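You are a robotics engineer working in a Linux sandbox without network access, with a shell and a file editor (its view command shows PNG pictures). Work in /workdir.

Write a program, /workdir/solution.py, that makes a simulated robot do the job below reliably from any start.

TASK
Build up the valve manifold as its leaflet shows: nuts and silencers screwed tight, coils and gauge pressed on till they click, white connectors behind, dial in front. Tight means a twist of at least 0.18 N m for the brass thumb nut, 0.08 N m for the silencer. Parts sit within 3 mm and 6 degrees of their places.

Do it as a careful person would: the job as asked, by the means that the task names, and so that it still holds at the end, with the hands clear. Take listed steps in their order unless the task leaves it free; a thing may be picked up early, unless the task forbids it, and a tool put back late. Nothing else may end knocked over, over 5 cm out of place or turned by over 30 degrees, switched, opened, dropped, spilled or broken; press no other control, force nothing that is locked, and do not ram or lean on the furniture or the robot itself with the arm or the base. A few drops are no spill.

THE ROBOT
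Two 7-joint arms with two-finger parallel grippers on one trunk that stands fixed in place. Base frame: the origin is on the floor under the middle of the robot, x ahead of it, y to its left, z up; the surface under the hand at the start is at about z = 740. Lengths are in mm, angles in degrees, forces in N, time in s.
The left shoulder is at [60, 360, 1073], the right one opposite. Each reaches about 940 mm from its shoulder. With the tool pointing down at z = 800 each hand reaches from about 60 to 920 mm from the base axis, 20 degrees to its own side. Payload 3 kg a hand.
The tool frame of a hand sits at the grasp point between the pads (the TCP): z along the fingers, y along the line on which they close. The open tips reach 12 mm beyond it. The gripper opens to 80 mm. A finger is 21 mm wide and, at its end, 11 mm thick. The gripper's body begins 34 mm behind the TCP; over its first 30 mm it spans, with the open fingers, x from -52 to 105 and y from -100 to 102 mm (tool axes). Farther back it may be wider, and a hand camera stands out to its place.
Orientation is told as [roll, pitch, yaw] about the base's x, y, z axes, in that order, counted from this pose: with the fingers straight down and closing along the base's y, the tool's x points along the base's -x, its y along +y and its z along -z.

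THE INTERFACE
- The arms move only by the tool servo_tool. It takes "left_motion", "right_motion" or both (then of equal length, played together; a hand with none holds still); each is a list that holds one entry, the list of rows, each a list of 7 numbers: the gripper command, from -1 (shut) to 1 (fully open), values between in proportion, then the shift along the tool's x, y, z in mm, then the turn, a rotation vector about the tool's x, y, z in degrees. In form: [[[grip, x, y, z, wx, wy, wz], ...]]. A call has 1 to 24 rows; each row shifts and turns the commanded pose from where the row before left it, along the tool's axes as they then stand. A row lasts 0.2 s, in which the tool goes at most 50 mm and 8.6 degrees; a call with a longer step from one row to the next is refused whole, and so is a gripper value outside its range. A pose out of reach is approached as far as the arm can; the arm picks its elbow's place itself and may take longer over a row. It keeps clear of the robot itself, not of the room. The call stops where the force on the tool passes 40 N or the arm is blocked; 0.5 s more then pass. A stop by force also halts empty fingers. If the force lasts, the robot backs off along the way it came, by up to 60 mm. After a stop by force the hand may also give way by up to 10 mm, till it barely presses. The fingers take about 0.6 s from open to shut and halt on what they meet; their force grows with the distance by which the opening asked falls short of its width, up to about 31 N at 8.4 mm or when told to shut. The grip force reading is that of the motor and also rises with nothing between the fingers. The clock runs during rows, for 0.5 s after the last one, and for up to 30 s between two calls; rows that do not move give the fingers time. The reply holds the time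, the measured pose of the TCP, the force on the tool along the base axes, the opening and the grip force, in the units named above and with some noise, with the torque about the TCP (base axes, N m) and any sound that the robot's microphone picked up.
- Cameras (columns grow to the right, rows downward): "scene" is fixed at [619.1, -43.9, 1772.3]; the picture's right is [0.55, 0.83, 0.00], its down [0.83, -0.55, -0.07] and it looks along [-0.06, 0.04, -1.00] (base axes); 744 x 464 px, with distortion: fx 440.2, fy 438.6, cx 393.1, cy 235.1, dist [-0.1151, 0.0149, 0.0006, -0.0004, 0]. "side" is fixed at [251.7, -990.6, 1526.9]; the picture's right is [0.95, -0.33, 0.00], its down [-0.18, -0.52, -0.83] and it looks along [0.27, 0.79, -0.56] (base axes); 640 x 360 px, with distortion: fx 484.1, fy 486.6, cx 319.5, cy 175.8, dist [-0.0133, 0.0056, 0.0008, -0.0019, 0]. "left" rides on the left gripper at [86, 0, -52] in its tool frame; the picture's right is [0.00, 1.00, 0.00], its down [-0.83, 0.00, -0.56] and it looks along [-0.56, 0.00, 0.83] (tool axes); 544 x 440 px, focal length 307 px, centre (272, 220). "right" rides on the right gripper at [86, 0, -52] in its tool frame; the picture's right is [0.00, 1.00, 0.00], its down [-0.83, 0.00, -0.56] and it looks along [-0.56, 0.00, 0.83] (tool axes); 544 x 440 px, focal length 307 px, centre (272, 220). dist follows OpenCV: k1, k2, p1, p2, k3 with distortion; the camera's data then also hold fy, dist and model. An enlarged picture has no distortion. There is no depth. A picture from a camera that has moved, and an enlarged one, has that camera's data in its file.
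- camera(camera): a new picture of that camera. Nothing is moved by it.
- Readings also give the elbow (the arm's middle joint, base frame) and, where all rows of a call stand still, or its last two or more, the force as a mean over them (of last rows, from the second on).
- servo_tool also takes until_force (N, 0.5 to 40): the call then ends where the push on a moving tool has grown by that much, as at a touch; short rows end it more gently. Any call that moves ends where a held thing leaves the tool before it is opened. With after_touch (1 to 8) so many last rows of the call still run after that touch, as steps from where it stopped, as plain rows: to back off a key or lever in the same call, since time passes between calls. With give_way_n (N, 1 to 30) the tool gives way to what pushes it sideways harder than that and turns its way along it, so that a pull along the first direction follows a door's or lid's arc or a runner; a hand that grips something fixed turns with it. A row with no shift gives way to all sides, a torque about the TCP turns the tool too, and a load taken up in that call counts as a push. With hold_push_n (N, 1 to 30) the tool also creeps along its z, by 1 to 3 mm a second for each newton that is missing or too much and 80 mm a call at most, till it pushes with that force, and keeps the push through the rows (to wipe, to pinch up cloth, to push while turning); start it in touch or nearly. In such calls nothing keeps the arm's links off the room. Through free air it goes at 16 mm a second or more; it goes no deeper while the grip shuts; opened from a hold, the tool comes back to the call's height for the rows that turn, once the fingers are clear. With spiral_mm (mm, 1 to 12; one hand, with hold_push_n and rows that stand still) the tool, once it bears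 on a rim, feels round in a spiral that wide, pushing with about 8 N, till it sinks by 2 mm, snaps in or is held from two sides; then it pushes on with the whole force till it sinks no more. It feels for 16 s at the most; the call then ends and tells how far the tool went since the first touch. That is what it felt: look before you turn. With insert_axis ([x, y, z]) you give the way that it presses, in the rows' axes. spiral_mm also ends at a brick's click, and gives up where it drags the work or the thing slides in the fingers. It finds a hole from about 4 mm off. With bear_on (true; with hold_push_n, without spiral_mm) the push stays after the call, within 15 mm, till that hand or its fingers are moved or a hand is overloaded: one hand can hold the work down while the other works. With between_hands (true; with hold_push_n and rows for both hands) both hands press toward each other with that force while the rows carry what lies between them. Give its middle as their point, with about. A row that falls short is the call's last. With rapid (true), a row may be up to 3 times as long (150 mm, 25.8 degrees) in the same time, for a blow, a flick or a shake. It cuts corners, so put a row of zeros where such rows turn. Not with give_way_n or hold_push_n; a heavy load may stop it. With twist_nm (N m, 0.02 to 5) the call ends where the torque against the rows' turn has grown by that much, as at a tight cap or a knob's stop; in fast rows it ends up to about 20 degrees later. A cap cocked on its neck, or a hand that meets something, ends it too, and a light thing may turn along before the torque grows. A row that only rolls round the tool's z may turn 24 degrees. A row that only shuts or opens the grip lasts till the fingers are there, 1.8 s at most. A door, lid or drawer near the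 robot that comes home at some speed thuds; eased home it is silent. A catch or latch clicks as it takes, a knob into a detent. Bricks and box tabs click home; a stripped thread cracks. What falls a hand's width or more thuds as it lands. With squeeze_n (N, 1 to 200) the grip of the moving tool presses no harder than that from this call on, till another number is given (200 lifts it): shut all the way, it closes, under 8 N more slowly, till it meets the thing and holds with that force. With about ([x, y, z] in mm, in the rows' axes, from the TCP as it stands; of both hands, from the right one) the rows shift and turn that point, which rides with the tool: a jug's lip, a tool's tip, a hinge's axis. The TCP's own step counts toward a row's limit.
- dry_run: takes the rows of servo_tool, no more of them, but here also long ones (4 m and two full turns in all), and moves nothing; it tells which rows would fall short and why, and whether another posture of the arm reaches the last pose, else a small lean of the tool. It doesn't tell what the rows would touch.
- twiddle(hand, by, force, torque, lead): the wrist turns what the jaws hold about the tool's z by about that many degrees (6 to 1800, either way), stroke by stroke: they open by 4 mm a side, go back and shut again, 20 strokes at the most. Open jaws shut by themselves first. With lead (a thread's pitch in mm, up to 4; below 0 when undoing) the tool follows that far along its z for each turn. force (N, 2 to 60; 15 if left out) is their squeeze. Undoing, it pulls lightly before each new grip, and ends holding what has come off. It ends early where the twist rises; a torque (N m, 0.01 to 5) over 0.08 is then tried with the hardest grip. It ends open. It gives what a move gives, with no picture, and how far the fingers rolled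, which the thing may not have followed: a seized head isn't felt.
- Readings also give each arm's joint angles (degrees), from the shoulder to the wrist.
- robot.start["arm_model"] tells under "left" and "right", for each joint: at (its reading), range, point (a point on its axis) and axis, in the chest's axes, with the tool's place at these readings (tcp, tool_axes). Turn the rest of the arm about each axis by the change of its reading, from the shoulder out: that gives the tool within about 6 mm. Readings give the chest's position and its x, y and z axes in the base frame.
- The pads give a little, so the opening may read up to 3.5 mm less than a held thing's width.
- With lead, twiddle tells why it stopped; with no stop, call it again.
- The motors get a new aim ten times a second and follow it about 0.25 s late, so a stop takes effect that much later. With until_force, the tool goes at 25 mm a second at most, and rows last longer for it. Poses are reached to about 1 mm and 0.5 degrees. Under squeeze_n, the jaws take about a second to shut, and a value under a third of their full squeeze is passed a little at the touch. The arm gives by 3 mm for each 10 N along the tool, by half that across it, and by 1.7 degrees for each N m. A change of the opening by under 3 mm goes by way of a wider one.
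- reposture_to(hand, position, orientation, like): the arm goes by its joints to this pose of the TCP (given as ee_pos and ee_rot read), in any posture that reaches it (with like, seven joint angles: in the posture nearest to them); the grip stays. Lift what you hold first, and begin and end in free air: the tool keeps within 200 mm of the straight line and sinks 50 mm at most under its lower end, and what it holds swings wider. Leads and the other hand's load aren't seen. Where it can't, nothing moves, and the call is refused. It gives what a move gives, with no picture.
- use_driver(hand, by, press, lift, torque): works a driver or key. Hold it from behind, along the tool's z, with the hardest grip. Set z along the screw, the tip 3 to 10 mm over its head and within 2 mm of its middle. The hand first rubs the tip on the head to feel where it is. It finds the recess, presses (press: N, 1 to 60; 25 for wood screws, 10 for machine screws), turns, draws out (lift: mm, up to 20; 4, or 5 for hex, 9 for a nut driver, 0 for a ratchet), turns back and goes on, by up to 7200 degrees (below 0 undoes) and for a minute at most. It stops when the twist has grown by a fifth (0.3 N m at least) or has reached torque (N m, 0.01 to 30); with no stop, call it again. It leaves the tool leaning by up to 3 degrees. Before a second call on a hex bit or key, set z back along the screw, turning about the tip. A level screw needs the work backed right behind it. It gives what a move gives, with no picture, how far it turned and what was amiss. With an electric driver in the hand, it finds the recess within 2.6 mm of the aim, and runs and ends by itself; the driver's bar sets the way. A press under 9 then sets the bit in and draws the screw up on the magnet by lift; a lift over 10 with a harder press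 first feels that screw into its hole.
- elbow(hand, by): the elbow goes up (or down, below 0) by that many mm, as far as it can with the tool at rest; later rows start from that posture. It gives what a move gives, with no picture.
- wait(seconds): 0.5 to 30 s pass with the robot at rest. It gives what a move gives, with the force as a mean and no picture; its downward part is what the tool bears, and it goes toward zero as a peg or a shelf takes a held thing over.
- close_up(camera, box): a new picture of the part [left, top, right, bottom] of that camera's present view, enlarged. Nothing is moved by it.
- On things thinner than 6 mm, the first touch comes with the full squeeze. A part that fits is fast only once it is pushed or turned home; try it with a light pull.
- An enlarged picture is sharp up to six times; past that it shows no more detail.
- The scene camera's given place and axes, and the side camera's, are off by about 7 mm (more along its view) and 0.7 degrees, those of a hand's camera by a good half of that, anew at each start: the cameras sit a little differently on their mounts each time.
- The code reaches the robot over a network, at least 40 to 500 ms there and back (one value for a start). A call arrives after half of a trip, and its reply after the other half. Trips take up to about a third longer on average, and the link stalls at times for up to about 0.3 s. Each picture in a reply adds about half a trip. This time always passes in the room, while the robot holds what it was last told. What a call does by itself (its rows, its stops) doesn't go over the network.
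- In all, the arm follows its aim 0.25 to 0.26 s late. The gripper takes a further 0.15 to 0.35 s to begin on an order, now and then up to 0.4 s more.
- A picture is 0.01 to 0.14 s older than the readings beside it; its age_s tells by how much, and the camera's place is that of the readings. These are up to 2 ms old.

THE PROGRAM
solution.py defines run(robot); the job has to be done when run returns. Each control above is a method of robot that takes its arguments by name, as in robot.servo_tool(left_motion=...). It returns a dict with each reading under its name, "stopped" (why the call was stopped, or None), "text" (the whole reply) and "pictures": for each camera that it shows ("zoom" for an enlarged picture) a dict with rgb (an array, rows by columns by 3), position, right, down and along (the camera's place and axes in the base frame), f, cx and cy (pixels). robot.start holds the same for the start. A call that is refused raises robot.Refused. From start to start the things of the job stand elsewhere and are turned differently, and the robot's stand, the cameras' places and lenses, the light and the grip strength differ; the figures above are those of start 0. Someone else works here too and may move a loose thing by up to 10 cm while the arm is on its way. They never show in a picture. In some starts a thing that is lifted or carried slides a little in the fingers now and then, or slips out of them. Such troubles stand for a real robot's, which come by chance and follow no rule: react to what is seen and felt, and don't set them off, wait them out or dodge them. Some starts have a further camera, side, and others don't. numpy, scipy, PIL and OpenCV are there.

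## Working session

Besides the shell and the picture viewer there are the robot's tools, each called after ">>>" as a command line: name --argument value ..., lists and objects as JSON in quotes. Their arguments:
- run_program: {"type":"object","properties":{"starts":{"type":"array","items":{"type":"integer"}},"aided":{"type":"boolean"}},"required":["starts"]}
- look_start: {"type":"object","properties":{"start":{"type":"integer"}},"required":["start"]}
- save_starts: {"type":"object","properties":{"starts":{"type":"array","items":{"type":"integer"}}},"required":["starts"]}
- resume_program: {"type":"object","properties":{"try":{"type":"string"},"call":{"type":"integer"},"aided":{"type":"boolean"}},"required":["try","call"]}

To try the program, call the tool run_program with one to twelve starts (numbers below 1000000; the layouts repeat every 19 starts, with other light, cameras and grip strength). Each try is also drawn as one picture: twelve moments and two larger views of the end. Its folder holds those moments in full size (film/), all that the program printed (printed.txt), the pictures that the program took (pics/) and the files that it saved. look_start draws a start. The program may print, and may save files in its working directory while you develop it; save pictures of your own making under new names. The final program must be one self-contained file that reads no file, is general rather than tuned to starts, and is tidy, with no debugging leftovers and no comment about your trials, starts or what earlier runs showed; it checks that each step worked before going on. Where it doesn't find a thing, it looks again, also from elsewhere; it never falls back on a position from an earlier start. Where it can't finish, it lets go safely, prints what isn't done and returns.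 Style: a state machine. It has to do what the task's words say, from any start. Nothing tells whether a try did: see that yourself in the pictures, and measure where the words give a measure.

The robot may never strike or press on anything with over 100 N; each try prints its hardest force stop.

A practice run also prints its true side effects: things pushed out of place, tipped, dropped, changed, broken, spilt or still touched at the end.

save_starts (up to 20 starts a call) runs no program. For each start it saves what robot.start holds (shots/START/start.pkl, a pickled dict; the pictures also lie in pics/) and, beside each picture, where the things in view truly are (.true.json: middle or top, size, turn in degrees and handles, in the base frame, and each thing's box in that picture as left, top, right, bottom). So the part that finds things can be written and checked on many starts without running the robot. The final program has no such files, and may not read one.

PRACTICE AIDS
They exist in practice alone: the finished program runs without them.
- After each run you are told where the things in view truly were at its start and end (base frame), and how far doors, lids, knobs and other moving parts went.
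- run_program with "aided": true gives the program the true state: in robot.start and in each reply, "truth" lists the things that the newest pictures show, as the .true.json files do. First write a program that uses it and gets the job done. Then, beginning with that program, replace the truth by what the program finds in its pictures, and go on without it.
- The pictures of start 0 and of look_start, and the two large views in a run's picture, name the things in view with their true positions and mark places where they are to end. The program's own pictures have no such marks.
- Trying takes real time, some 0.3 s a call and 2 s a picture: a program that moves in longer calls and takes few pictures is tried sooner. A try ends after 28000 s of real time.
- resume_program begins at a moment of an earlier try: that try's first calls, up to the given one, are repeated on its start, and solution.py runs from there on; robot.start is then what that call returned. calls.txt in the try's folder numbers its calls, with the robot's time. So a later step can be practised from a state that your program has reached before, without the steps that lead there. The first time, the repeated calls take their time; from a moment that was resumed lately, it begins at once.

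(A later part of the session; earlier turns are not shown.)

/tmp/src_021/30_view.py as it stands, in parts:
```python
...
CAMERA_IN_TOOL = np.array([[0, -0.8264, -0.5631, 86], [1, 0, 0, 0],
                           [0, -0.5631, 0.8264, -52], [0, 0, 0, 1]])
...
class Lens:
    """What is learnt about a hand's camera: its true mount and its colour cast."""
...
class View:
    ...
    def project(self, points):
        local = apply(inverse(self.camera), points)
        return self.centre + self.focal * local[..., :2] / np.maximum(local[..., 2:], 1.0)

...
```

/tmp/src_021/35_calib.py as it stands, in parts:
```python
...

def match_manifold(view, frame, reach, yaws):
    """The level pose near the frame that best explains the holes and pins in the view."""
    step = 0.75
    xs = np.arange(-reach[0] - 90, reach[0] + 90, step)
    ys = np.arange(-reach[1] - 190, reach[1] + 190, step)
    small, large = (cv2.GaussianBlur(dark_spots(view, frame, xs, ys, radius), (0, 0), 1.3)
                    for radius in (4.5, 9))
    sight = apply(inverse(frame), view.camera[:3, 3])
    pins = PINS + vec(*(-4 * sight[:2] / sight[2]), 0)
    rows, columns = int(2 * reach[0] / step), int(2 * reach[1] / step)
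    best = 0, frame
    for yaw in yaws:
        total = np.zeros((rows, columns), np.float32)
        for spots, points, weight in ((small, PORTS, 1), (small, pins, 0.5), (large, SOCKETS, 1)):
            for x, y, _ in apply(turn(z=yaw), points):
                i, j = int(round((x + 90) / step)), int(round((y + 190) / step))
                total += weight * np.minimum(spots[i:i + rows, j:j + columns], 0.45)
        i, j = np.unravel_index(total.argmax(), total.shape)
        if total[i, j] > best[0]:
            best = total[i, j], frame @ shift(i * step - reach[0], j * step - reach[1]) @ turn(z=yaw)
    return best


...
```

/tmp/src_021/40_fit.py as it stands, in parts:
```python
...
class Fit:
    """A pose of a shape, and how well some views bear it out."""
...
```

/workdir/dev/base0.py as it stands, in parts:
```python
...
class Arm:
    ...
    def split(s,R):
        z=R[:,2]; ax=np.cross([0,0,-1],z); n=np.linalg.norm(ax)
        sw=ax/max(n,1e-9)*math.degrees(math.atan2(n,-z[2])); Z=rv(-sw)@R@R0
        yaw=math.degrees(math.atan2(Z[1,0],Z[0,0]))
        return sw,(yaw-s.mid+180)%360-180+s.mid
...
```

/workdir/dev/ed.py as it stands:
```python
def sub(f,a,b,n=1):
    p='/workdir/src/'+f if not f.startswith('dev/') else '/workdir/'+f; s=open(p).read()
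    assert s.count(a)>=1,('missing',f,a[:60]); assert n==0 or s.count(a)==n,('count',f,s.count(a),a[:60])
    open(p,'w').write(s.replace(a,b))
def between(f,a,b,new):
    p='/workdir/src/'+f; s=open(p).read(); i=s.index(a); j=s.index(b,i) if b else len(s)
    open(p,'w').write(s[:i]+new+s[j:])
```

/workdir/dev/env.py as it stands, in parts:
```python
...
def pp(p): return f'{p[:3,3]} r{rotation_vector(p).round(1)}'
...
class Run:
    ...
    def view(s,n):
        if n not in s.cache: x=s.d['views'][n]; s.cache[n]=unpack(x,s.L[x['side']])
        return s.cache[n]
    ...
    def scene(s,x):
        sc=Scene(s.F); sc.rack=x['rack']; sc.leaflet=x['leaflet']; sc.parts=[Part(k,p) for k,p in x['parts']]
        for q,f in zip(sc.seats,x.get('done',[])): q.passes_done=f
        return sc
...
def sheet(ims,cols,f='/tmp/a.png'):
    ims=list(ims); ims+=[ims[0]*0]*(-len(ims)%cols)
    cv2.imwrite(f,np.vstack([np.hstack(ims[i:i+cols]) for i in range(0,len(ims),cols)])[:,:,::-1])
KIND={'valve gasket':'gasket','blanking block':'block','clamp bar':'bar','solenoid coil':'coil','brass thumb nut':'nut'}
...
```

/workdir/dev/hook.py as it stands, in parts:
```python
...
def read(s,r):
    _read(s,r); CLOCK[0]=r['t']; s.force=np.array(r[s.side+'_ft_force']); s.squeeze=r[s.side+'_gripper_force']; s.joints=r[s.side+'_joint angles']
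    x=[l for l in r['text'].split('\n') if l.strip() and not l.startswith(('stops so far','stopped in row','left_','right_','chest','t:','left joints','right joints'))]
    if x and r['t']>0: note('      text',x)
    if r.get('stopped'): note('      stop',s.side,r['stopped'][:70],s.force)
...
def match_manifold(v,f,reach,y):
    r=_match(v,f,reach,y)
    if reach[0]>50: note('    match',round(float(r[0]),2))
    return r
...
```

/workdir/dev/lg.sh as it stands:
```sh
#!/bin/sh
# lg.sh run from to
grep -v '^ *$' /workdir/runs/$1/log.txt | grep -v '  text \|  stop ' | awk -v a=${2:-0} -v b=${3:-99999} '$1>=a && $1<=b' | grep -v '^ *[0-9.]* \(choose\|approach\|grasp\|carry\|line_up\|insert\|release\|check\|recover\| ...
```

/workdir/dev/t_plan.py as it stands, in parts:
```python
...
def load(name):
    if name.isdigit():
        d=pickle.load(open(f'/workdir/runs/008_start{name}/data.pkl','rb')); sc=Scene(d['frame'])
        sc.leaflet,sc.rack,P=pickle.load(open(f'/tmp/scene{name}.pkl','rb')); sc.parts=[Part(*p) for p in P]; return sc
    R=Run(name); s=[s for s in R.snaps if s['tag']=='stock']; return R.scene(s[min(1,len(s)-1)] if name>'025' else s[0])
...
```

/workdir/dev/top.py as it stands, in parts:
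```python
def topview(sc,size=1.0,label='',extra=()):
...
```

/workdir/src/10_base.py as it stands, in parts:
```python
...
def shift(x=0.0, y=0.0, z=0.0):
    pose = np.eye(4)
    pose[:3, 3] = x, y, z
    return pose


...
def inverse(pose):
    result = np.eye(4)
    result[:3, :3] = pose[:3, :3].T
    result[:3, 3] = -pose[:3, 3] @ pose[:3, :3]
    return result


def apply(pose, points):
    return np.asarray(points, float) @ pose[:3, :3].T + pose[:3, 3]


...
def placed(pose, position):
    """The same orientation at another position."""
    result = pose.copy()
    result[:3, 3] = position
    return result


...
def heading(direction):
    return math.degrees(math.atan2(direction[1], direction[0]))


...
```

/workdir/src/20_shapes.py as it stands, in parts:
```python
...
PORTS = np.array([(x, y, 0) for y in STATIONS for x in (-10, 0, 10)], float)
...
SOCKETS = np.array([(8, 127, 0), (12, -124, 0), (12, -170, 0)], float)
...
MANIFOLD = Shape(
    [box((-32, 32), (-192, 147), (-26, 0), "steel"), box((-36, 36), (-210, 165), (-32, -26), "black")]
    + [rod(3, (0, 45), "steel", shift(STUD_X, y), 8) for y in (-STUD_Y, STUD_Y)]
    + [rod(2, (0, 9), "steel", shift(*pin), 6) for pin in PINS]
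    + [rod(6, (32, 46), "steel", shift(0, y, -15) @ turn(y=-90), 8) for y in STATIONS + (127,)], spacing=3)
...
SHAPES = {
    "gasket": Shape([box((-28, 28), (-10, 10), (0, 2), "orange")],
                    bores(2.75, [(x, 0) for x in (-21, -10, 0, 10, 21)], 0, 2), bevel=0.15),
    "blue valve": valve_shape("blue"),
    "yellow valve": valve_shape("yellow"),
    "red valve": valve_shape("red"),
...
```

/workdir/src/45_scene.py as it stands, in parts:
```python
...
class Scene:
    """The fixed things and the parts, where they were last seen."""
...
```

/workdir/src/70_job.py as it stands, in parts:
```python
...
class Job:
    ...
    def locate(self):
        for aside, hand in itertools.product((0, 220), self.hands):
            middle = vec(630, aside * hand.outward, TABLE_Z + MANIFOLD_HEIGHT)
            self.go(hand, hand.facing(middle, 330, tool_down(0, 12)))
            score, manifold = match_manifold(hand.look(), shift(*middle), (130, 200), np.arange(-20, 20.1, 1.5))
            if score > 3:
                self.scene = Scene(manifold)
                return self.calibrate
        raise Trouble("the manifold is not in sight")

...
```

```bash
cd /workdir; cat > dev/tr.py <<'E'
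import pickle,sys
d=pickle.load(open(f'/workdir/runs/{sys.argv[1]}/data.pkl','rb')); last=None
for i,v in enumerate(d['views']):
    if not v['truth'] or v['t']<float(sys.argv[2]) or v['t']>float(sys.argv[3]): continue
    s=' | '.join(sorted(' '.join(f'{k}={t[k]}' if k not in('name','centre') else str(t[k]) for k in t if k not in('size','box','handles','top')) for t in v['truth'] if any(n in t['name'] for n in sys.argv[4:])))
    if s!=last: print(i,v['t'],s)
    last=s
E
python dev/tr.py 025_start0 740 2200 nut bar | cut -c1-260; python - <<'E'
import pickle
d=pickle.load(open('/workdir/runs/025_start0/data.pkl','rb')); print([t for t in d['views'][80]['truth'] if 'nut' in t['name']][0])
E
```

```text
72 740.9 brass thumb nut [594.0, 88.0, 820.0] yaw=-73.0 tilt=0 foot_top_z=[812.0, 827.0] | brass thumb nut [647.0, -240.0, 747.0] yaw=33.0 tilt=0 foot_top_z=[740.0, 755.0] | clamp bar [595.0, 3.0, 802.0] yaw=-90.0 tilt=0 foot_top_z=[798.0, 806.0]
76 783.8 brass thumb nut [594.0, -83.0, 835.0] yaw=-6.0 tilt=0 foot_top_z=[828.0, 843.0] | brass thumb nut [594.0, 88.0, 820.0] yaw=-73.0 tilt=0 foot_top_z=[812.0, 827.0] | clamp bar [595.0, 3.0, 802.0] yaw=-90.0 tilt=0 foot_top_z=[798.0, 806.0]
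77 796.8 brass thumb nut [594.0, -84.0, 820.0] yaw=-4.0 tilt=0 foot_top_z=[812.0, 827.0] | brass thumb nut [594.0, 88.0, 820.0] yaw=-73.0 tilt=0 foot_top_z=[812.0, 827.0] | clamp bar [595.0, 3.0, 802.0] yaw=-90.0 tilt=0 foot_top_z=[798.0, 806.0]
79 895.9 brass thumb nut [594.0, -84.0, 814.0] yaw=-74.0 tilt=0 foot_top_z=[807.0, 822.0] | brass thumb nut [594.0, 88.0, 820.0] yaw=-73.0 tilt=0 foot_top_z=[812.0, 827.0] | clamp bar [595.0, 3.0, 802.0] yaw=-90.0 tilt=0 foot_top_z=[798.0, 806.0]
81 1027.8 brass thumb nut [594.0, -84.0, 814.0] yaw=-74.0 tilt=0 foot_top_z=[807.0, 822.0] | brass thumb nut [594.0, 88.0, 814.0] yaw=-29.0 tilt=0 foot_top_z=[807.0, 822.0] | clamp bar [595.0, 3.0, 802.0] yaw=-90.0 tilt=0 foot_top_z=[798.0, 806.0]
83 1135.3 brass thumb nut [594.0, -84.0, 813.0] yaw=-94.0 tilt=0 foot_top_z=[806.0, 821.0] | brass thumb nut [594.0, 88.0, 814.0] yaw=-29.0 tilt=0 foot_top_z=[807.0, 822.0] | clamp bar [595.0, 2.0, 802.0] yaw=-90.0 tilt=0 foot_top_z=[798.0, 807.0]
86 1383.7 brass thumb nut [594.0, -84.0, 813.0] yaw=-156.0 tilt=0 foot_top_z=[806.0, 821.0] | brass thumb nut [594.0, 88.0, 814.0] yaw=-29.0 tilt=0 foot_top_z=[807.0, 822.0] | clamp bar [595.0, 2.0, 802.0] yaw=-90.0 tilt=0 foot_top_z=[798.0, 807.0]
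94 1667.4 brass thumb nut [594.0, -84.0, 813.0] yaw=-169.0 tilt=0 foot_top_z=[806.0, 821.0] | brass thumb nut [594.0, 88.0, 814.0] yaw=-29.0 tilt=0 foot_top_z=[807.0, 822.0] | clamp bar [595.0, 2.0, 802.0] yaw=-90.0 tilt=0 foot_top_z=[798.0, 807.0]
102 1946.3 brass thumb nut [594.0, -84.0, 813.0] yaw=-178.0 tilt=0 foot_top_z=[806.0, 821.0] | brass thumb nut [594.0, 88.0, 814.0] yaw=-28.0 tilt=0 foot_top_z=[807.0, 822.0] | clamp bar [595.0, 2.0, 802.0] yaw=-90.0 tilt=0 foot_top_z=[798.0, 807.0]
110 2143.4 brass thumb nut [594.0, -84.0, 813.0] yaw=178.0 tilt=0 foot_top_z=[806.0, 821.0] | brass thumb nut [594.0, 88.0, 814.0] yaw=-28.0 tilt=0 foot_top_z=[807.0, 822.0] | clamp bar [595.0, 2.0, 802.0] yaw=-90.0 tilt=0 foot_top_z=[798.0, 807.0]
{'name': 'brass thumb nut', 'centre': [594.0, 88.0, 820.0], 'size': [26.0, 26.0, 15.0], 'yaw': -73.0, 'tilt': 0, 'foot_top_z': [812.0, 827.0]}
```

```bash
cd /workdir; dev/lg.sh 025_start15 0 500 | grep -v 'found\|grip 0' | cut -c1-170 | head -70
```

```text
 0.0 locate
 7.9 match 6.79
 7.9 calibrate
 30.2 adjust 5 [657.49 -61.08 785.04] r[0. 0. 1.5] 1.199
 30.2 TROUBLE calibrate the pictures of the manifold disagree
 30.2 locate
 37.2 match 5.04
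 37.2 calibrate
 58.6 adjust 4 [659.59 -59.66 773.1 ] r[0. 0. 0.1] 0.024
 83.0 adjust 8 [660.26 -61.8 772.53] r[0. 0. 0.1] 0.084
 83.0 survey
 112.2 stock 16 rack True leaflet [234. 0. -32.] r[ 0. 18. -0.] cpu 55 v [18, 19, 20, 21, 22, 23, 24, 25]
 112.2 search
 156.5 also blue valve [ 181.23 -301.7 -30.74] r[-1.3 -0.2 -7.1] d [-1.18 1.35 1.78] 1.3 a 0.53 v [26, 27, 28]
 156.5 also yellow valve [ 164.96 -249.29 -30.63] r[ 1.1 -0.3 -15.3] d [-1.04 0.79 1.88] 1.1 a 0.46 v [26, 27, 28]
 156.5 also red valve [ 70.15 -81.73 -30.81] r[-0.4 0.2 -6.1] d [-0.34 -0.35 1.66] 0.5 a 0.37 v [26, 27, 28]
 156.5 also coil [ 86.02 -165.88 -30.79] r[ 0.9 0. -129.7] d [-0.42 0.14 1.66] 0.7 a 0.64 v [26, 27, 28]
 156.5 also gauge [168.95 -20.9 -10.59] r[ 0.5 -1.5 0.3] d [-0.41 -0.6 1.87] 1.7 a 0.56 v [26, 27, 28]
 156.5 also silencer [168.62 -80.25 -10.88] r[ 1. -0.6 -2.5] d [-0.35 0.01 0.88] 89.1 a 0.44 v [26, 27, 28]
 156.5 also silencer [ 168.53 -132.44 -11.03] r[ -0. 0.1 -174.9] d [-1.15 -0.02 1.8 ] 91.1 a 0.43 v [26, 27, 28]
 156.5 stock 16 rack True leaflet [234. 0. -32.] r[ 0. 18. -0.] cpu 11 v [26, 27, 28]
 156.5 0 gasket left cost 1.0 w 20 30 G [-0. 0. 12.] r[ 0. 180. 0.] lean 0 0 out cpu 2.5
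 183.5 SUBJ gasket [112.59 221.28 -32.51] r[ -0. -0. 137.8] d [0.64 0.02 0.04] 0.1 a 0.69 v [29, 30]
 183.5 0 gasket left cost 1.0 w 20 30 G [-0. 0. 12.] r[ 0. 180. 0.] lean 0 0 out cpu 1.4
 194.2 feel 3 False miss [0.28 1.2 0.58] F [-0.3 -0.4 0.5] w 30.2
 207.9 feel 4 True miss [ 0.22 -0.2 24.39] F [0. 0.2 0.5] w 18.5
 209.2 held d [0.21 0.11 3.95] r [ 0. 1.7 -0.1] a 0.45 v 31
 211.9 feel 4 True miss [-0.06 -1.29 36.37] F [0.2 0.1 0.2] w 18.5
 213.1 feel 4 True miss [ 0.54 -0.69 48.77] F [-0.5 0.6 0.6] w 18.5
 216.7 rub [1. 0.] [ 0.97 53.84 47.45] r[0.2 1.2 0.2] [-0.2 0.4 2.5]
 217.8 feel 4 True miss [ 1.04 -0.19 49.07] F [0.4 0.7 0.1] w 18.5
 221.3 rub [1.6 0. ] [ 0.13 53.34 47.36] r[0.2 0.8 0.1] [ 0.6 -2. 2.1]
 222.4 feel 4 True miss [ 0.14 -0.39 48.97] F [0.5 0.4 0.8] w 18.5
 225.9 rub [2.3 0. ] [ 0.63 53.66 47.36] r[0.3 0.8 0.2] [2.1 0.1 2.6]
 227.0 feel 4 True miss [ 0.54 -0.19 48.97] F [ 0.9 -0.3 0.7] w 18.5
 230.6 rub [3. 0.] [ 0.73 54.26 47.46] r[0.3 0.8 0.2] [ 1.2 -1.2 3.3]
 231.8 feel 4 True miss [ 0.64 0.41 49.07] F [-0.1 0.2 0.5] w 18.5
 231.8 at [ 0.53 0.46 47.56] r[0.3 0.8 0.1] 
 232.8 feel 4 True miss [ 0.54 0.31 28.57] F [-0.2 0.9 1.1] w 18.5
 234.1 held d [ 0.29 -0.02 0.57] r [ 0. 1.9 -0. ] a 0.57 v 32
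 237.0 feel 4 True miss [ 0.53 -0.21 37.39] F [ 1.1 1. -0.4] w 18.5
 238.1 feel 4 True miss [ 0.43 -0.41 49.89] F [ 0.1 -0.9 -0.1] w 18.5
 241.7 rub [1. 0.] [ 0.72 53.83 48.25] r[0.3 1.6 0.1] [-0.6 -0.7 1.9]
 242.8 feel 4 True miss [ 0.33 -0.01 49.89] F [ 1.2 -1.2 -0.3] w 18.5
 246.3 rub [1.6 0. ] [ 0.69 53.53 48.46] r[0.3 1.1 0.1] [ 0.6 -2. 2.8]
 247.5 feel 4 True miss [ 0.83 -0.21 49.99] F [-0.5 0.7 0.7] w 18.5
 251.0 rub [2.3 0. ] [ 1.2 54.23 48.57] r[0.3 1. 0.1] [ 1.3 -0.4 2.8]
 252.1 feel 4 True miss [ 1.23 0.29 50.09] F [-0.1 0.9 0.9] w 18.5
 255.6 rub [3. 0.] [ 1.6 54.23 48.57] r[0.3 1. 0.1] [ 1.3 -2. 2.5]
 256.7 feel 4 True miss [ 1.53 0.29 50.09] F [0.7 0.2 0.9] w 18.5
 256.7 at [ 1.39 0.34 48.56] r[0.4 1.1 0. ] 
 257.6 feel 4 True miss [ 1.33 0.49 29.69] F [0.3 1.4 1. ] w 18.5
 259.0 held d [ 0.11 -0.02 -0.06] r [0. 0.3 0. ] a 0.58 v 33
 261.8 feel 4 True miss [ 0.56 0.07 37.64] F [0.6 0.2 0.3] w 18.5
 263.1 feel 4 True miss [ 0.66 0.67 50.24] F [0. 0.2 0.7] w 18.5
 266.6 rub [1. 0.] [ 0.88 54.6 48.75] r[ 0.2 -0.1 0. ] [ 0.2 -0.7 3.3]
 267.7 feel 4 True miss [ 0.76 0.67 50.34] F [0.3 1.3 1.5] w 18.5
 271.3 rub [1.6 0. ] [ 1.78 55. 48.95] r[ 0.2 -0.1 0. ] [ 0.7 -1.1 2.6]
 272.5 feel 4 True miss [ 1.36 1.37 50.44] F [-0.3 0.7 1.4] w 18.5
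 276.0 rub [2.3 0. ] [ 2.08 55.4 48.95] r[ 0.2 -0.1 0. ] [ 1.4 -0.5 2.3]
 277.2 feel 4 True miss [ 1.86 1.37 50.44] F [0.8 0.9 1.1] w 18.5
 280.8 rub [3. 0.] [ 1.68 55. 48.85] r[ 0.2 -0.1 0. ] [ 1.4 -0.8 3.4]
 281.8 feel 4 True miss [ 1.56 1.07 50.44] F [0. 0.1 1. ] w 18.5
 281.8 at [ 1.57 1.11 48.94] r[ 0.3 -0. -0.1] 
 282.8 feel 4 True miss [ 1.36 1.17 29.94] F [-0.2 0.7 0.4] w 18.5
 284.2 held d [ 0.09 0. -0.03] r [0. 0.1 0. ] a 0.59 v 34
 284.2 TROUBLE line_up the gasket can't be lined up
 284.2 put_back
 301.7 feel 3 True miss [1.22 0.43 6.66] F [0.3 0. 0.8] w 18.5
 308.2 search
```

```bash
cd /workdir; export OMP_NUM_THREADS=1; cat > /tmp/g.py <<'E'
exec(open('/workdir/dev/env.py').read())
R=Run('025_start15'); ims=[]
for n in (0,6,1,7):
    v=R.view(n); v.lens=Lens(); im=v.rgb.copy()
    if n in(0,6):
        s,F=match_manifold(v,shift(630,0,772),(130,200),np.arange(-20,20.1,1.5)); print(s,pp(F), [round(float(match_manifold(v,shift(0,dy)@F,(8,8),[0])[0]),2) for dy in(-72,-36,0,36)])
    else:
        print([round(float(match_manifold(v,shift(0,dy)@R.F,(12,12),[-1,0,1])[0]),2) for dy in(-72,-36,0,36)])
    for p in v.project(apply(F,np.r_[PORTS,SOCKETS])): cv2.circle(im,tuple(p.astype(int)),2,(255,0,0),-1)
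    ims.append(cv2.resize(im,(544,440))[::-1,::-1])
sheet(ims,2)
E
python /tmp/g.py; grep -h ' match ' runs/025_*/log.txt | tr -s ' \n' ' '
```

```text
6.8049397 [661.25 -67.25 772.  ] r[ 0.   0.  -0.5] [5.18, 5.8, 6.89, 4.52]
3.5134764 [661.25 -63.5  772.  ] r[ 0.  0. -2.] [3.17, 3.16, 3.42, 3.14]
[3.55, 3.62, 3.68, 3.49]
[5.57, 5.62, 6.96, 4.75]
 5.4 match 8.42 5.6 match 8.53 6.4 match 8.22 6.7 match 8.37 7.9 match 6.79 37.2 match 5.04 6.7 match 8.51 5.1 match 8.35 5.2 match 8.19 6.6 match 8.12 5.6 match 8.49 6.7 match 8.34 
```

View /tmp/a.png

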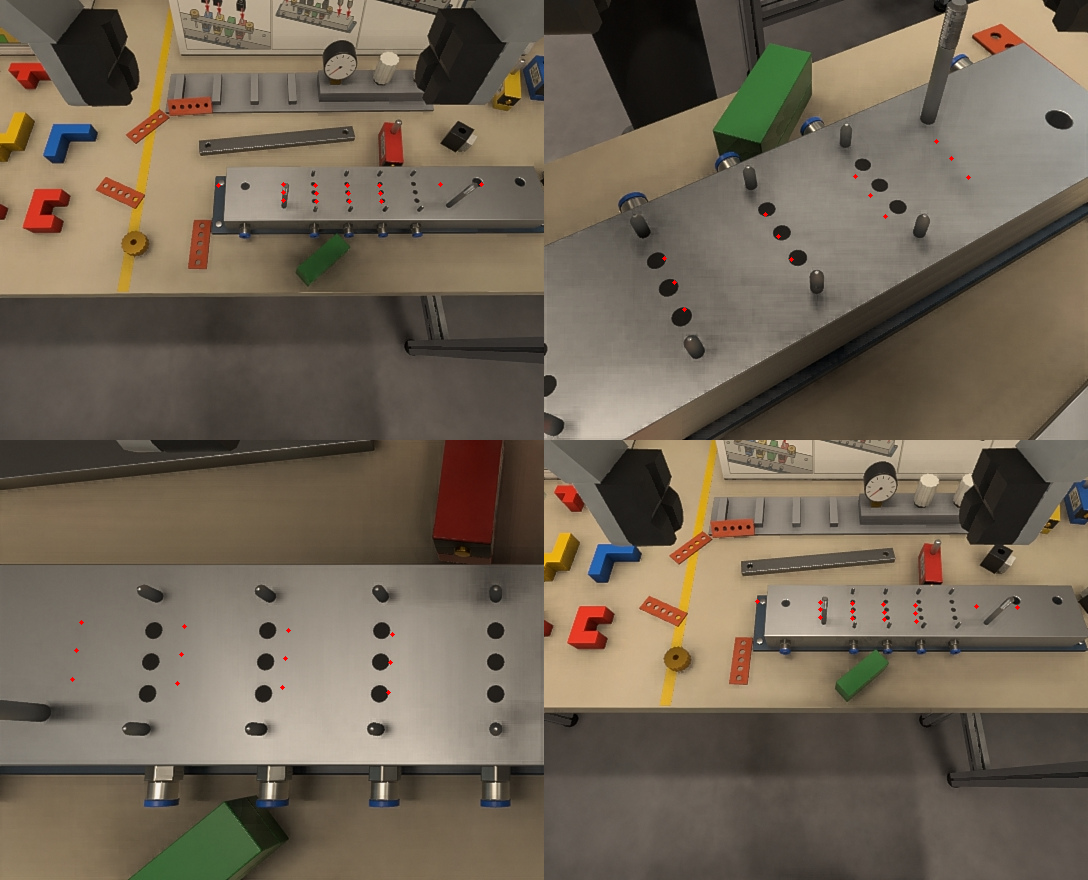

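```bash
cd /workdir; export OMP_NUM_THREADS=1; cat > /tmp/g.py <<'E'
exec(open('/workdir/dev/env.py').read())
for name in ('025_start15','025_start0','025_start12','025_start18'):
  R=Run(name); print(name,pp(inverse(CAMERA_IN_TOOL)@R.L['right'].mount))
  v=R.view(0)
  print('  match',[round(float(match_manifold(v,R.F@shift(0,dy),(2,2),[0])[0]),2) for dy in(-72,-36,0,36,72)],'fit',[round(Fit(MANIFOLD,R.F@shift(0,dy),[v]).agreement,2) for dy in(-72,-36,0,36,72)])
  v.lens=Lens()
  for z in (-10,-5,0,5,10): s,F=match_manifold(v,shift(630,0,772+z),(130,200),np.arange(-3,3.1,.75)); print('   ',z,round(float(s),2),F[:2,3],end='')
  print()
E
python /tmp/g.py
```

```text
025_start15 [ 1.71  0.72 15.72] r[ 0.  -0.   0.2]
  match [5.87, 8.55, 5.69, 4.83, 3.17] fit [0.32, 0.41, 0.3, 0.26, 0.22]
    -10 5.5 [667.25 -71.  ]    -5 6.22 [664.25 -68.75]    0 6.82 [661.25 -67.25]    5 7.86 [ 659.  -102.5]    10 8.52 [ 656. -101.]
025_start0 [-2.73  2.06  5.04] r[-0.5 -0.3  0.2]
  match [4.71, 5.9, 8.51, 5.93, 5.03] fit [0.28, 0.32, 0.43, 0.31, 0.28]
    -10 6.51 [608.   7.]    -5 8.17 [606.5   7. ]    0 8.47 [604.25   7.  ]    5 8.51 [602.75   7.  ]    10 8.49 [601.25   7.  ]
025_start12 [-0.24  0.9  -7.13] r[-0.3  0.2 -0.1]
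  match [4.6, 5.68, 8.5, 5.4, 4.41] fit [0.24, 0.27, 0.36, 0.27, 0.24]
    -10 8.46 [ 611.   -100.25]    -5 8.49 [608.75 -98.  ]    0 8.37 [607.25 -96.5 ]    5 6.83 [606.5 -95. ]    10 5.51 [ 605.   -128.75]
025_start18 [-7.74  2.68 -6.25] r[0.4 0.3 0.3]
  match [4.69, 5.87, 8.46, 5.94, 5.02] fit [0.17, 0.19, 0.28, 0.18, 0.16]
    -10 8.44 [611.     7.75]    -5 8.49 [609.5    7.75]    0 8.46 [608.     7.75]    5 7.44 [606.5   7. ]    10 5.99 [605.  -27.5]
```

```bash
cd /workdir; export OMP_NUM_THREADS=1; python - <<'E'
exec(open('dev/ed.py').read())
between('35_calib.py','def match_manifold','    step = 0.75','''def match_manifold(view, frame, reach, yaws):
    """The level pose near the frame that best explains the holes and pins in the view, with its score.

    Several heights are tried, since the camera may sit nearer or farther than it is said to.
    """
    return max((match_holes(view, frame @ shift(z=rise), reach, yaws) for rise in range(-18, 19, 6)),
               key=lambda match: match[0])


def match_holes(view, frame, reach, yaws):
''')
sub('70_job.py','''                self.scene = Scene(manifold)
                return self.calibrate''','''                self.scene = Scene(placed(manifold, (*manifold[:2, 3], middle[2])))
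                return self.calibrate''')
sub('70_job.py','if score > 3:','if score > 7:')
E
dev/lg.sh 025_start9 2073 2135 | cut -c1-200; grep -B3 -A1 'stop ' runs/025_start9/log.txt | awk '$1>2090 && $1<2112' | cut -c1-330;  grep -h -B6 -A3 'stop.*40' runs/025_start17/log.txt | cut -c1-260 | head -30
```

```text
2079.7 survey
2109.7 TROUBLE survey the left hand did not get to [673. -30. 990.]
2109.7 survey
2123.2 TROUBLE survey the left hand did not get to [722. -8. 990.]
2123.2 survey
2127.8 TROUBLE survey the left hand did not get to [639. -36. 990.]
2127.8 survey
2132.5 TROUBLE survey the left hand did not get to [601. -62. 990.]
2132.5 survey
```

```bash
cd /workdir; awk '$1>2079 && $1<2130' runs/025_start9/log.txt | cut -c1-420 | head -12; for s in 9 17; do grep -n -i 'force\|blocked' runs/025_start$s/log.txt | grep -v 'grown\|touch\|twist' | cut -c1-330 | head -4; done; grep -i 'stop' runs/025_start17/calls.txt | head -3 | cut -c1-200; grep -h ' stop ' runs/025_*/log.txt | sed 's/^ *[0-9.]* *//; s/[-0-9.]\+/N/g; s/\[.*//' | sort | uniq -c
```

```text
2079.7 survey
2105.2       text ['left hand out of reach, approached as far as the arm can: row 1 (row 1: joint 1 at its end (1 is at the shoulder); short by 11.0 mm and 2.0 degrees)']
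2107.2       text ['left hand out of reach, approached as far as the arm can: row 6 (row 6: joint 1 at its end (1 is at the shoulder); short by 5.0 mm and 1.0 degrees)']
2108.5       text ['left hand out of reach, approached as far as the arm can: row 3 (row 3: joint 1 at its end (1 is at the shoulder); short by 4.0 mm and 0.0 degrees)']
2109.7       text ['left hand out of reach, approached as far as the arm can: row 2 (row 2: joint 1 at its end (1 is at the shoulder); short by 5.0 mm and 0.0 degrees)']
2109.7 TROUBLE survey the left hand did not get to [673. -30. 990.]
2109.7 recover
2109.7 let_go
2109.7 survey
2118.5       text ['left hand out of reach, approached as far as the arm can: row 3 (row 3: joint 1 at its end (1 is at the shoulder); short by 9.0 mm and 2.0 degrees)']
2122.3       text ['left hand out of reach, approached as far as the arm can: row 1 (row 1: joint 1 at its end (1 is at the shoulder); short by 3.0 mm and 1.0 degrees)']
2123.2       text ['left hand out of reach, approached as far as the arm can: row 1 (row 1: joint 1 at its end (1 is at the shoulder); short by 3.0 mm and 1.0 degrees)']
36: 180.8       stop left stopped in row 7 (left hand): the force on the tool changed by as much [-0.1  1.4 -0.2]
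58: 271.9       stop right stopped in row 10 (right hand): the force on the tool changed by as mu [0.  0.5 0.8]
70: 329.9       stop left stopped in row 7 (left hand): the force on the tool changed by as much [-0.1 -0.1  1.3]
77: 351.4       stop left stopped in row 9 (left hand): the force on the tool changed by as much [-0.2 -0.1 -0.3]
34: 196.2       stop left stopped in row 1 (left hand): the force on the tool passed its limit a [0.3 0.5 1.1]
57: 286.3       stop left stopped in row 10 (left hand): the force on the tool changed by as muc [ 0.6 -0.4 -0.4]
75: 351.8       stop left stopped in row 10 (left hand): the force on the tool changed by as muc [ 0.3 -0.4  0.2]
93: 432.1       stop right stopped in row 13 (right hand): the force on the tool changed by as mu [-0.2 -0.3  0. ]
     20 stop left stopped in row N (left hand): the force on the tool changed by as muc 
    167 stop left stopped in row N (left hand): the force on the tool changed by as much 
      2 stop left stopped in row N (left hand): the force on the tool passed its limit a 
      1 stop left stopped in row N (left hand): the torque grew by the amount asked; th 
     19 stop left stopped in row N (left hand): the torque grew by the amount asked; the 
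      5 stop right stopped in row N (right hand): the force on the tool changed by as mu 
     85 stop right stopped in row N (right hand): the force on the tool changed by as muc 
      2 stop right stopped in row N (right hand): the torque grew by the amount asked; t 
    102 stop right stopped in row N (right hand): the torque grew by the amount asked; th 
```

```bash
cd /workdir; grep -B7 -A3 'passed its limit' runs/025_start17/log.txt | tr -s ' ' | cut -c1-200;  grep -B7 -A3 'passed its limit' runs/025_start9/log.txt | tr -s ' '| cut -c1-200; grep -c 'out of reach' runs/025_*/log.txt | tr '\n' ' '; grep -h 'out of reach' runs/025_*/log.txt | sed 's/.*(row [0-9]*: //; s/;.*//' | sort | uniq -c; python - <<'E'
import pickle
d=pickle.load(open('/workdir/shots/0/start.pkl','rb'))
for s in('left','right'):
    print(s,d['arm_model'][s]['range'],d['arm_model'][s]['at'])
E
```

```text
 147.7 choose
 147.7 0 gasket left cost 1.2 w 20 30 G [-0. 0. 12.] r[ 0. 180. 0.] lean 0 0 out cpu 4.4
 147.7 approach
 181.9 SUBJ gasket [ 69.85 48.59 -32.15] r[ -0. -0. -172.4] d [-0.4 -0.67 0. ] 0.3 a 0.71 v [22, 23]
 181.9 0 gasket left cost 1.2 w 20 30 G [-0. 0. 12.] r[ 0. 180. 0.] lean 0 0 out cpu 1.5
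 181.9 grasp
 194.7 feel 3 False miss [-0.13 0.02 0.89] F [0.9 0.8 0.6] w 30.5
 196.2 stop left stopped in row 1 (left hand): the force on the tool passed its limit a [0.3 0.5 1.1]
 196.2 grip 0 {'squeeze_n': 200} -> 23.3 0.0 [0.3 0.5 1.1]
 196.2 TROUBLE grasp the fingers missed the gasket
 196.2 recover
 522.7 choose
 522.7 3 gasket left cost 2.9 w 56 66 G [-0. 7.5 12. ] r[-127.3 -127.3 -0. ] lean 0 0 out cpu 3.7
 522.7 approach
 543.0 SUBJ gasket [-81.11 -13.3 -32.2 ] r[-0. -0. 54.9] d [ 0.09 -0.44 -0.1 ] 0.2 a 0.71 v [47, 48]
 543.0 3 gasket left cost 2.9 w 56 66 G [-0. 7.5 12. ] r[-127.3 -127.3 -0. ] lean 0 0 out cpu 3.0
 543.0 grasp
 556.1 feel 3 False miss [-0.47 -0.17 0.82] F [0.2 0.9 3.1] w 66.1
 557.4 stop left stopped in row 1 (left hand): the force on the tool passed its limit a [-0.2 -0.5 0.3]
 557.4 grip 0 {'squeeze_n': 200} -> 60.4 0.1 [-0.2 -0.5 0.3]
 557.4 TROUBLE grasp the fingers missed the gasket
 557.4 recover
runs/025_start0/log.txt:1 runs/025_start10/log.txt:0 runs/025_start12/log.txt:0 runs/025_start13/log.txt:0 runs/025_start15/log.txt:0 runs/025_start17/log.txt:0 runs/025_start18/log.txt:0 runs/025_start3/log.txt:0 runs/025_start4/log.txt:0 runs/025_start8/log.txt:0 runs/025_start9/log.txt:35      35 joint 1 at its end (1 is at the shoulder)
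      1 joint 1, 7 at its end (1 is at the shoulder)
left [[-164.0, 164.0], [-99.0, 99.0], [-164.0, 164.0], [6.0, 174.0], [-164.0, 164.0], [-33.0, 179.0], [-209.0, 119.0]] [6.86, 0.47, 3.62, 125.23, -0.04, 54.3, 10.5]
right [[-164.0, 164.0], [-99.0, 99.0], [-164.0, 164.0], [6.0, 174.0], [-164.0, 164.0], [-33.0, 179.0], [-209.0, 119.0]] [14.44, -7.74, 5.72, 123.86, 0.86, 63.85, 19.73]
```

```bash
cd /workdir; cat > dev/gr.py <<'E'
import sys,re,glob
for f in sorted(glob.glob(f'/workdir/runs/{sys.argv[1]}_start*/log.txt')):
    L=[' '.join(l.split()) for l in open(f)]
    for i,l in enumerate(L):
        if 'TROUBLE' in l and not any(x in l for x in sys.argv[2:]):
            j=max(k for k in range(i) if 'SUBJ' in L[k] or k==0)
            print('##',f.split('/')[3]); print('\n'.join('  '+x[:165] for x in L[j:i+1] if len(x.split())>2 and 'also' not in x and 'changed by' not in x)[-900:])
E
python dev/gr.py 025 'come home' 'did not get to' 'calibrate' 'gasket can' 'gasket has'
```

```text
## 025_start10
  214.8 SUBJ gasket [103.44 17.47 -31.66] r[ -0.4 0.5 -106.9] d [-0.09 0.16 0.81] 0.5 a 0.73 v [29, 30]
  214.8 1 gasket left cost 1.0 w 56 66 G [-0. -0. 12.] r[-127.3 127.3 0. ] lean 1 0 out cpu 1.2
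  225.4 feel 3 False miss [-0.21 -0.04 0.61] F [ 0.2 -0.5 -0.7] w 66.0
  227.3 grip 0 {'squeeze_n': 200} -> 0.0 17.5 [-0.8 -0.5 0.4]
  227.3 TROUBLE grasp the fingers missed the gasket
## 025_start10
  328.3 SUBJ gasket [180.21 152.25 -22.67] r[ 11.3 4.1 -30.8] d [ 0.24 0.27 -0.22] 179.6 a 0.71 v [39, 40]
  328.3 2 gasket left cost 1.7 w 20 30 G [13.42 0. 11.77] r[-179.6 -0. 11.8] lean 10 7 out cpu 1.3
  336.1 feel 4 True miss [-0.2 -0.65 1.21] F [-0.5 0.6 0.3] w 30.0
  336.1 TROUBLE grasp the fingers met something on their way down
## 025_start13
  764.3 SUBJ red valve [ 2.1 -54.48 5.93] r[ -0.1 -10. 0. ] d [ 0.64 -0.26 -2.48] 6.6 a 0.26 v [64, 65]
  764.3 7 red valve right cost 1.4 w 56 66 G [-0. -0. 19.] r[-127.3 127.3 0. ] lean 10 0 out cpu 2.0
  773.8 feel 4 True miss [-0.11 0.21 7.73] F [-0.8 -1.2 -0.2] w 65.5
  773.8 TROUBLE grasp the fingers met something on their way down
## 025_start15
  338.2 SUBJ gasket [ 16.7 239.51 -31.86] r[ -0.2 0.1 -115.5] d [0.17 0.01 0.68] 0.2 a 0.69 v [38, 39]
  338.2 0 gasket left cost 1.2 w 20 30 G [-0. 0. 12.] r[ 0. 180. 0.] lean 0 0 out cpu 1.4
  349.1 feel 3 True miss [ 0.34 -0.13 0.33] F [0.5 0.7 0.8] w 30.5
  350.7 grip 0 {'squeeze_n': 200} -> 0.1 24.3 [ 0.8 1.4 -0.5]
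  350.7 TROUBLE grasp the fingers missed the gasket
## 025_start17
  181.9 SUBJ gasket [ 69.85 48.59 -32.15] r[ -0. -0. -172.4] d [-0.4 -0.67 0. ] 0.3 a 0.71 v [22, 23]
  181.9 0 gasket left cost 1.2 w 20 30 G [-0. 0. 12.] r[ 0. 180. 0.] lean 0 0 out cpu 1.5
  194.7 feel 3 False miss [-0.13 0.02 0.89] F [0.9 0.8 0.6] w 30.5
  196.2 stop left stopped in row 1 (left hand): the force on the tool passed its limit a [0.3 0.5 1.1]
  196.2 grip 0 {'squeeze_n': 200} -> 23.3 0.0 [0.3 0.5 1.1]
  196.2 TROUBLE grasp the fingers missed the gasket
## 025_start17
  912.5 SUBJ bar [ 9.79 -289.75 -32.19] r[ 0. -0. 89.9] d [ 0.08 -0.17 -0.02] 0.1 a 0.53 v [72, 73]
  912.5 8 bar right cost 2.0 w 18 28 G [ 0. 1.35 14.27] r[123.4 123.4 -8.1] lean 8 7 out cpu 4.6
  928.5 feel 3 True miss [-1.39 -0.21 7.85] F [0. 0.5 0. ] w 28.2
  928.5 TROUBLE grasp the fingers did not get round the bar
## 025_start18
  225.0 SUBJ gasket [132.28 269.79 -31.66] r[-0.2 0.2 37.9] d [-0.13 0.19 1.17] 179.9 a 0.73 v [29, 30]
  225.0 1 gasket left cost 1.8 w 56 66 G [-0. -1.42 11.77] r[-123.4 -123.4 -8.1] lean 7 8 out cpu 2.1
  235.0 feel 4 True miss [ 1.09 -1.29 10.02] F [0.9 0.5 0.2] w 66.0
  235.0 TROUBLE grasp the fingers met something on their way down
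## 025_start3
.3 -0.2 0.4] w 19.0
  1023.8 feel 4 True miss [-0.03 -0.43 12.56] F [-0.4 0. -0.8] w 19.0
  1027.5 rub [1. 0.] [ -0.58 -53.37 11.81] r[ 0.2 -0.1 0.2] [-1.8 0.5 2.5]
  1028.8 feel 4 True miss [-0.63 0.67 10.96] F [-3. 1.1 1.3] w 19.0
  1032.5 rub [1.6 0. ] [ -1.16 -53.02 10.02] r[0.1 0.1 0.1] [-4.2 1.8 3.9]
  1033.9 feel 4 True miss [-1.03 0.77 9.16] F [-1.7 1.5 1.3] w 19.0
  1037.5 rub [2.3 0. ] [ -1.08 -53.15 9.91] r[ 0.3 -0.1 0.2] [-3.7 1.9 2.8]
  1038.8 feel 4 True miss [-1.13 0.67 9.26] F [-0.5 1.8 -0.2] w 19.0
  1042.5 rub [3. 0.] [ -1.09 -53.15 9.9 ] r[ 0.3 -0.3 0.2] [-2.6 0.4 2.8]
  1043.9 feel 4 True miss [-1.23 0.57 9.06] F [-3.6 2.3 0.6] w 19.0
  1043.9 at [-1.05 0.74 7.74] r[ 0.2 -0.4 0.2]
  1044.9 feel 4 True miss [-1.23 0.67 -9.14] F [ 0.1 3. -0.4] w 18.9
  1046.4 held d [-0.01 -0.03 -0.09] r [ 0. 0.2 -0. ] a 0.38 v 83
  1046.4 TROUBLE line_up the red valve can't be lined up
## 025_start8
  890.9 SUBJ nut [ -38.4 -253.62 -32.59] r[ 0. 0. 67.7] d [-0.45 0.24 0.05] 3.2 a 0.61 v [79, 80]
  890.9 10 nut right cost 0.1 w 25.4 35.4 G [-0. 0. 18.] r[180. 0. 0.] lean 0 0 out cpu 1.4
  902.5 feel 3 False miss [ 0.66 0.08 -0.45] F [ 0.2 -0.2 -0.2] w 35.6
  904.1 grip 0 {'squeeze_n': 200} -> 0.0 17.1 [-0.1 0.1 -0.8]
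  904.1 TROUBLE grasp the fingers missed the nut
## 025_start9
  169.7 SUBJ gasket [-27.92 232.05 -32.15] r[ 0. -0. -179.1] d [ 0.81 -0.19 0.04] 179.9 a 0.74 v [22, 23]
  169.7 0 gasket left cost 1.1 w 20 30 G [-0. 0. 12.] r[ 0. 180. 0.] lean 0 0 out cpu 1.3
  180.8 feel 3 True miss [ 0.64 -0.4 0.77] F [-0.1 1.4 -0.2] w 30.4
  182.6 grip 0 {'squeeze_n': 200} -> 0.2 29.2 [0.3 0.3 0. ]
  182.6 TROUBLE grasp the fingers missed the gasket
## 025_start9
  543.0 SUBJ gasket [-81.11 -13.3 -32.2 ] r[-0. -0. 54.9] d [ 0.09 -0.44 -0.1 ] 0.2 a 0.71 v [47, 48]
  543.0 3 gasket left cost 2.9 w 56 66 G [-0. 7.5 12. ] r[-127.3 -127.3 -0. ] lean 0 0 out cpu 3.0
  556.1 feel 3 False miss [-0.47 -0.17 0.82] F [0.2 0.9 3.1] w 66.1
  557.4 stop left stopped in row 1 (left hand): the force on the tool passed its limit a [-0.2 -0.5 0.3]
  557.4 grip 0 {'squeeze_n': 200} -> 60.4 0.1 [-0.2 -0.5 0.3]
  557.4 TROUBLE grasp the fingers missed the gasket
```

```bash
cd /workdir; export OMP_NUM_THREADS=1; cat > dev/miss.py <<'E'
exec(open('/workdir/dev/env.py').read())
# for each grasp trouble: estimate against truth before and after
for f in sorted(glob.glob(f'/workdir/runs/{sys.argv[1]}_start*/log.txt')):
    ts=[float(l.split()[0]) for l in open(f) if 'TROUBLE grasp' in l or 'TROUBLE carry' in l or 'TROUBLE slide' in l]
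    if not ts: continue
    R=Run(f.split('/')[3]); V=R.d['views']
    for t in ts:
        s=[s for s in R.snaps if s['tag']=='reviewed' and s['t']<t and s['subject']][-1]; k,p=s['subject']; c=apply(p,SHAPES[k].centre)
        def near(v):
            o=[x for x in v['truth'] if KIND.get(x['name'],x['name'])==k]
            x=min(o,key=lambda x:np.linalg.norm(x['centre']-c),default=None); return x and (x['centre'],x['yaw'],x['tilt'],x['foot_top_z'])
        a=[v for v in V if v['t']>t][:2]
        print(f.split('/')[3],t,k,'est',c.round(1),round(heading(p[:3,0])-90),'before',near(V[s['views'][-1]]),'after',[near(v) for v in a][-1])
E
python dev/miss.py 025
```

```text
025_start10 227.3 gasket est [713.3  69.3 741.8] -197 before ([714.0, 69.0, 741.0], -17.0, 0, [740.0, 742.0]) after ([702.0, -5.0, 741.0], -18.0, 0, [740.0, 742.0])
025_start10 336.1 gasket est [790.  203.9 750.8] -120 before ([790.0, 204.0, 750.0], 59.0, 12, [744.0, 757.0]) after ([790.0, 204.0, 750.0], 59.0, 12, [744.0, 757.0])
025_start13 773.8 red valve est [ 608.5 -102.9  799. ] -90 before ([616.0, -102.0, 801.0], -90.0, 10, [774.0, 827.0]) after ([610.0, -102.0, 796.0], -90.0, 0, [774.0, 817.0])
025_start15 350.7 gasket est [676.7 177.7 741.7] -205 before ([677.0, 178.0, 741.0], -26.0, 0, [740.0, 742.0]) after ([645.0, 131.0, 741.0], -23.0, 0, [740.0, 743.0])
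025_start17 196.2 gasket est [680.  -48.9 741. ] -262 before ([680.0, -49.0, 741.0], 97.0, 0, [740.0, 742.0]) after ([680.0, -49.0, 741.0], 98.0, 0, [740.0, 742.0])
025_start17 928.5 bar est [ 620.1 -387.3  744. ] 0 before ([620.0, -388.0, 744.0], -180.0, 0, [740.0, 748.0]) after ([658.0, -396.0, 744.0], -180.0, 0, [740.0, 748.0])
025_start18 235.0 gasket est [742.6 271.4 742.2] -52 before ([743.0, 272.0, 741.0], -52.0, 0, [740.0, 742.0]) after ([743.0, 272.0, 741.0], -52.0, 0, [740.0, 742.0])
025_start8 904.1 nut est [ 571.3 -251.3  747.5] -22 before ([571.0, -252.0, 747.0], -31.0, 0, [740.0, 755.0]) after ([628.0, -289.0, 747.0], -38.0, 0, [740.0, 755.0])
025_start9 182.6 gasket est [581.6 134.1 741. ] -269 before ([582.0, 134.0, 741.0], -89.0, 0, [740.0, 742.0]) after ([612.0, 88.0, 741.0], -92.0, 0, [740.0, 742.0])
025_start9 557.4 gasket est [ 528.7 -111.3  741. ] -35 before ([529.0, -111.0, 741.0], -35.0, 0, [740.0, 742.0]) after ([529.0, -111.0, 741.0], -35.0, 0, [740.0, 742.0])
```

```bash
cd /workdir; export OMP_NUM_THREADS=1; for s in 10 12 18; do dev/lg.sh 025_start$s 0 9999 | tail -4 | cut -c1-150; done; cat > dev/tops.py <<'E'
exec(open('/workdir/dev/env.py').read()); exec(open('/workdir/dev/top.py').read())
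ims=[]
for a in sys.argv[1:]:
    n,_,t=a.partition('@'); R=Run(n); s=[s for s in R.snaps if not t or s['t']<=float(t)][-1]; ims.append(topview(R.scene(s),float(os.environ.get('S',1)),a))
sheet(ims,min(2,len(ims)))
E
python dev/tops.py 025_start10 025_start12 025_start18 025_start15
```

```text
1177.0 also silencer [177.94 -44.17 -12.38] r[ 0.6 -0.1 48.8] d [ 0.19 -0.28 0.14] 90.7 a 0.39 v [102, 103, 104]
1177.0 stock 17 rack True leaflet [232. 0. -32.] r[ 0. 18. 0.] cpu 9 v [102, 103, 104]
1177.0 finish
1193.9 END real 2668
 998.1 also silencer [152.59 -46.64 -11.76] r[-0.3 -1.2 14.7] d [0.39 0.19 0.99] 92.8 a 0.4 v [80, 81, 82]
 998.1 stock 17 rack True leaflet [234. 0. -32.] r[ 0. 18. -0.] cpu 3 v [80, 81, 82]
 998.1 finish
1006.6 END real 2373
 890.0 also silencer [177.11 -34.03 -12.98] r[ 0. 0. -161.4] d [-0.17 -0.43 -0.01] 179.3 a 0.39 v [77, 78, 79]
 890.0 stock 17 rack True leaflet [232. 0. -32.] r[ 0. 18. -0.] cpu 3 v [77, 78, 79]
 890.0 finish
 897.9 END real 2230
```

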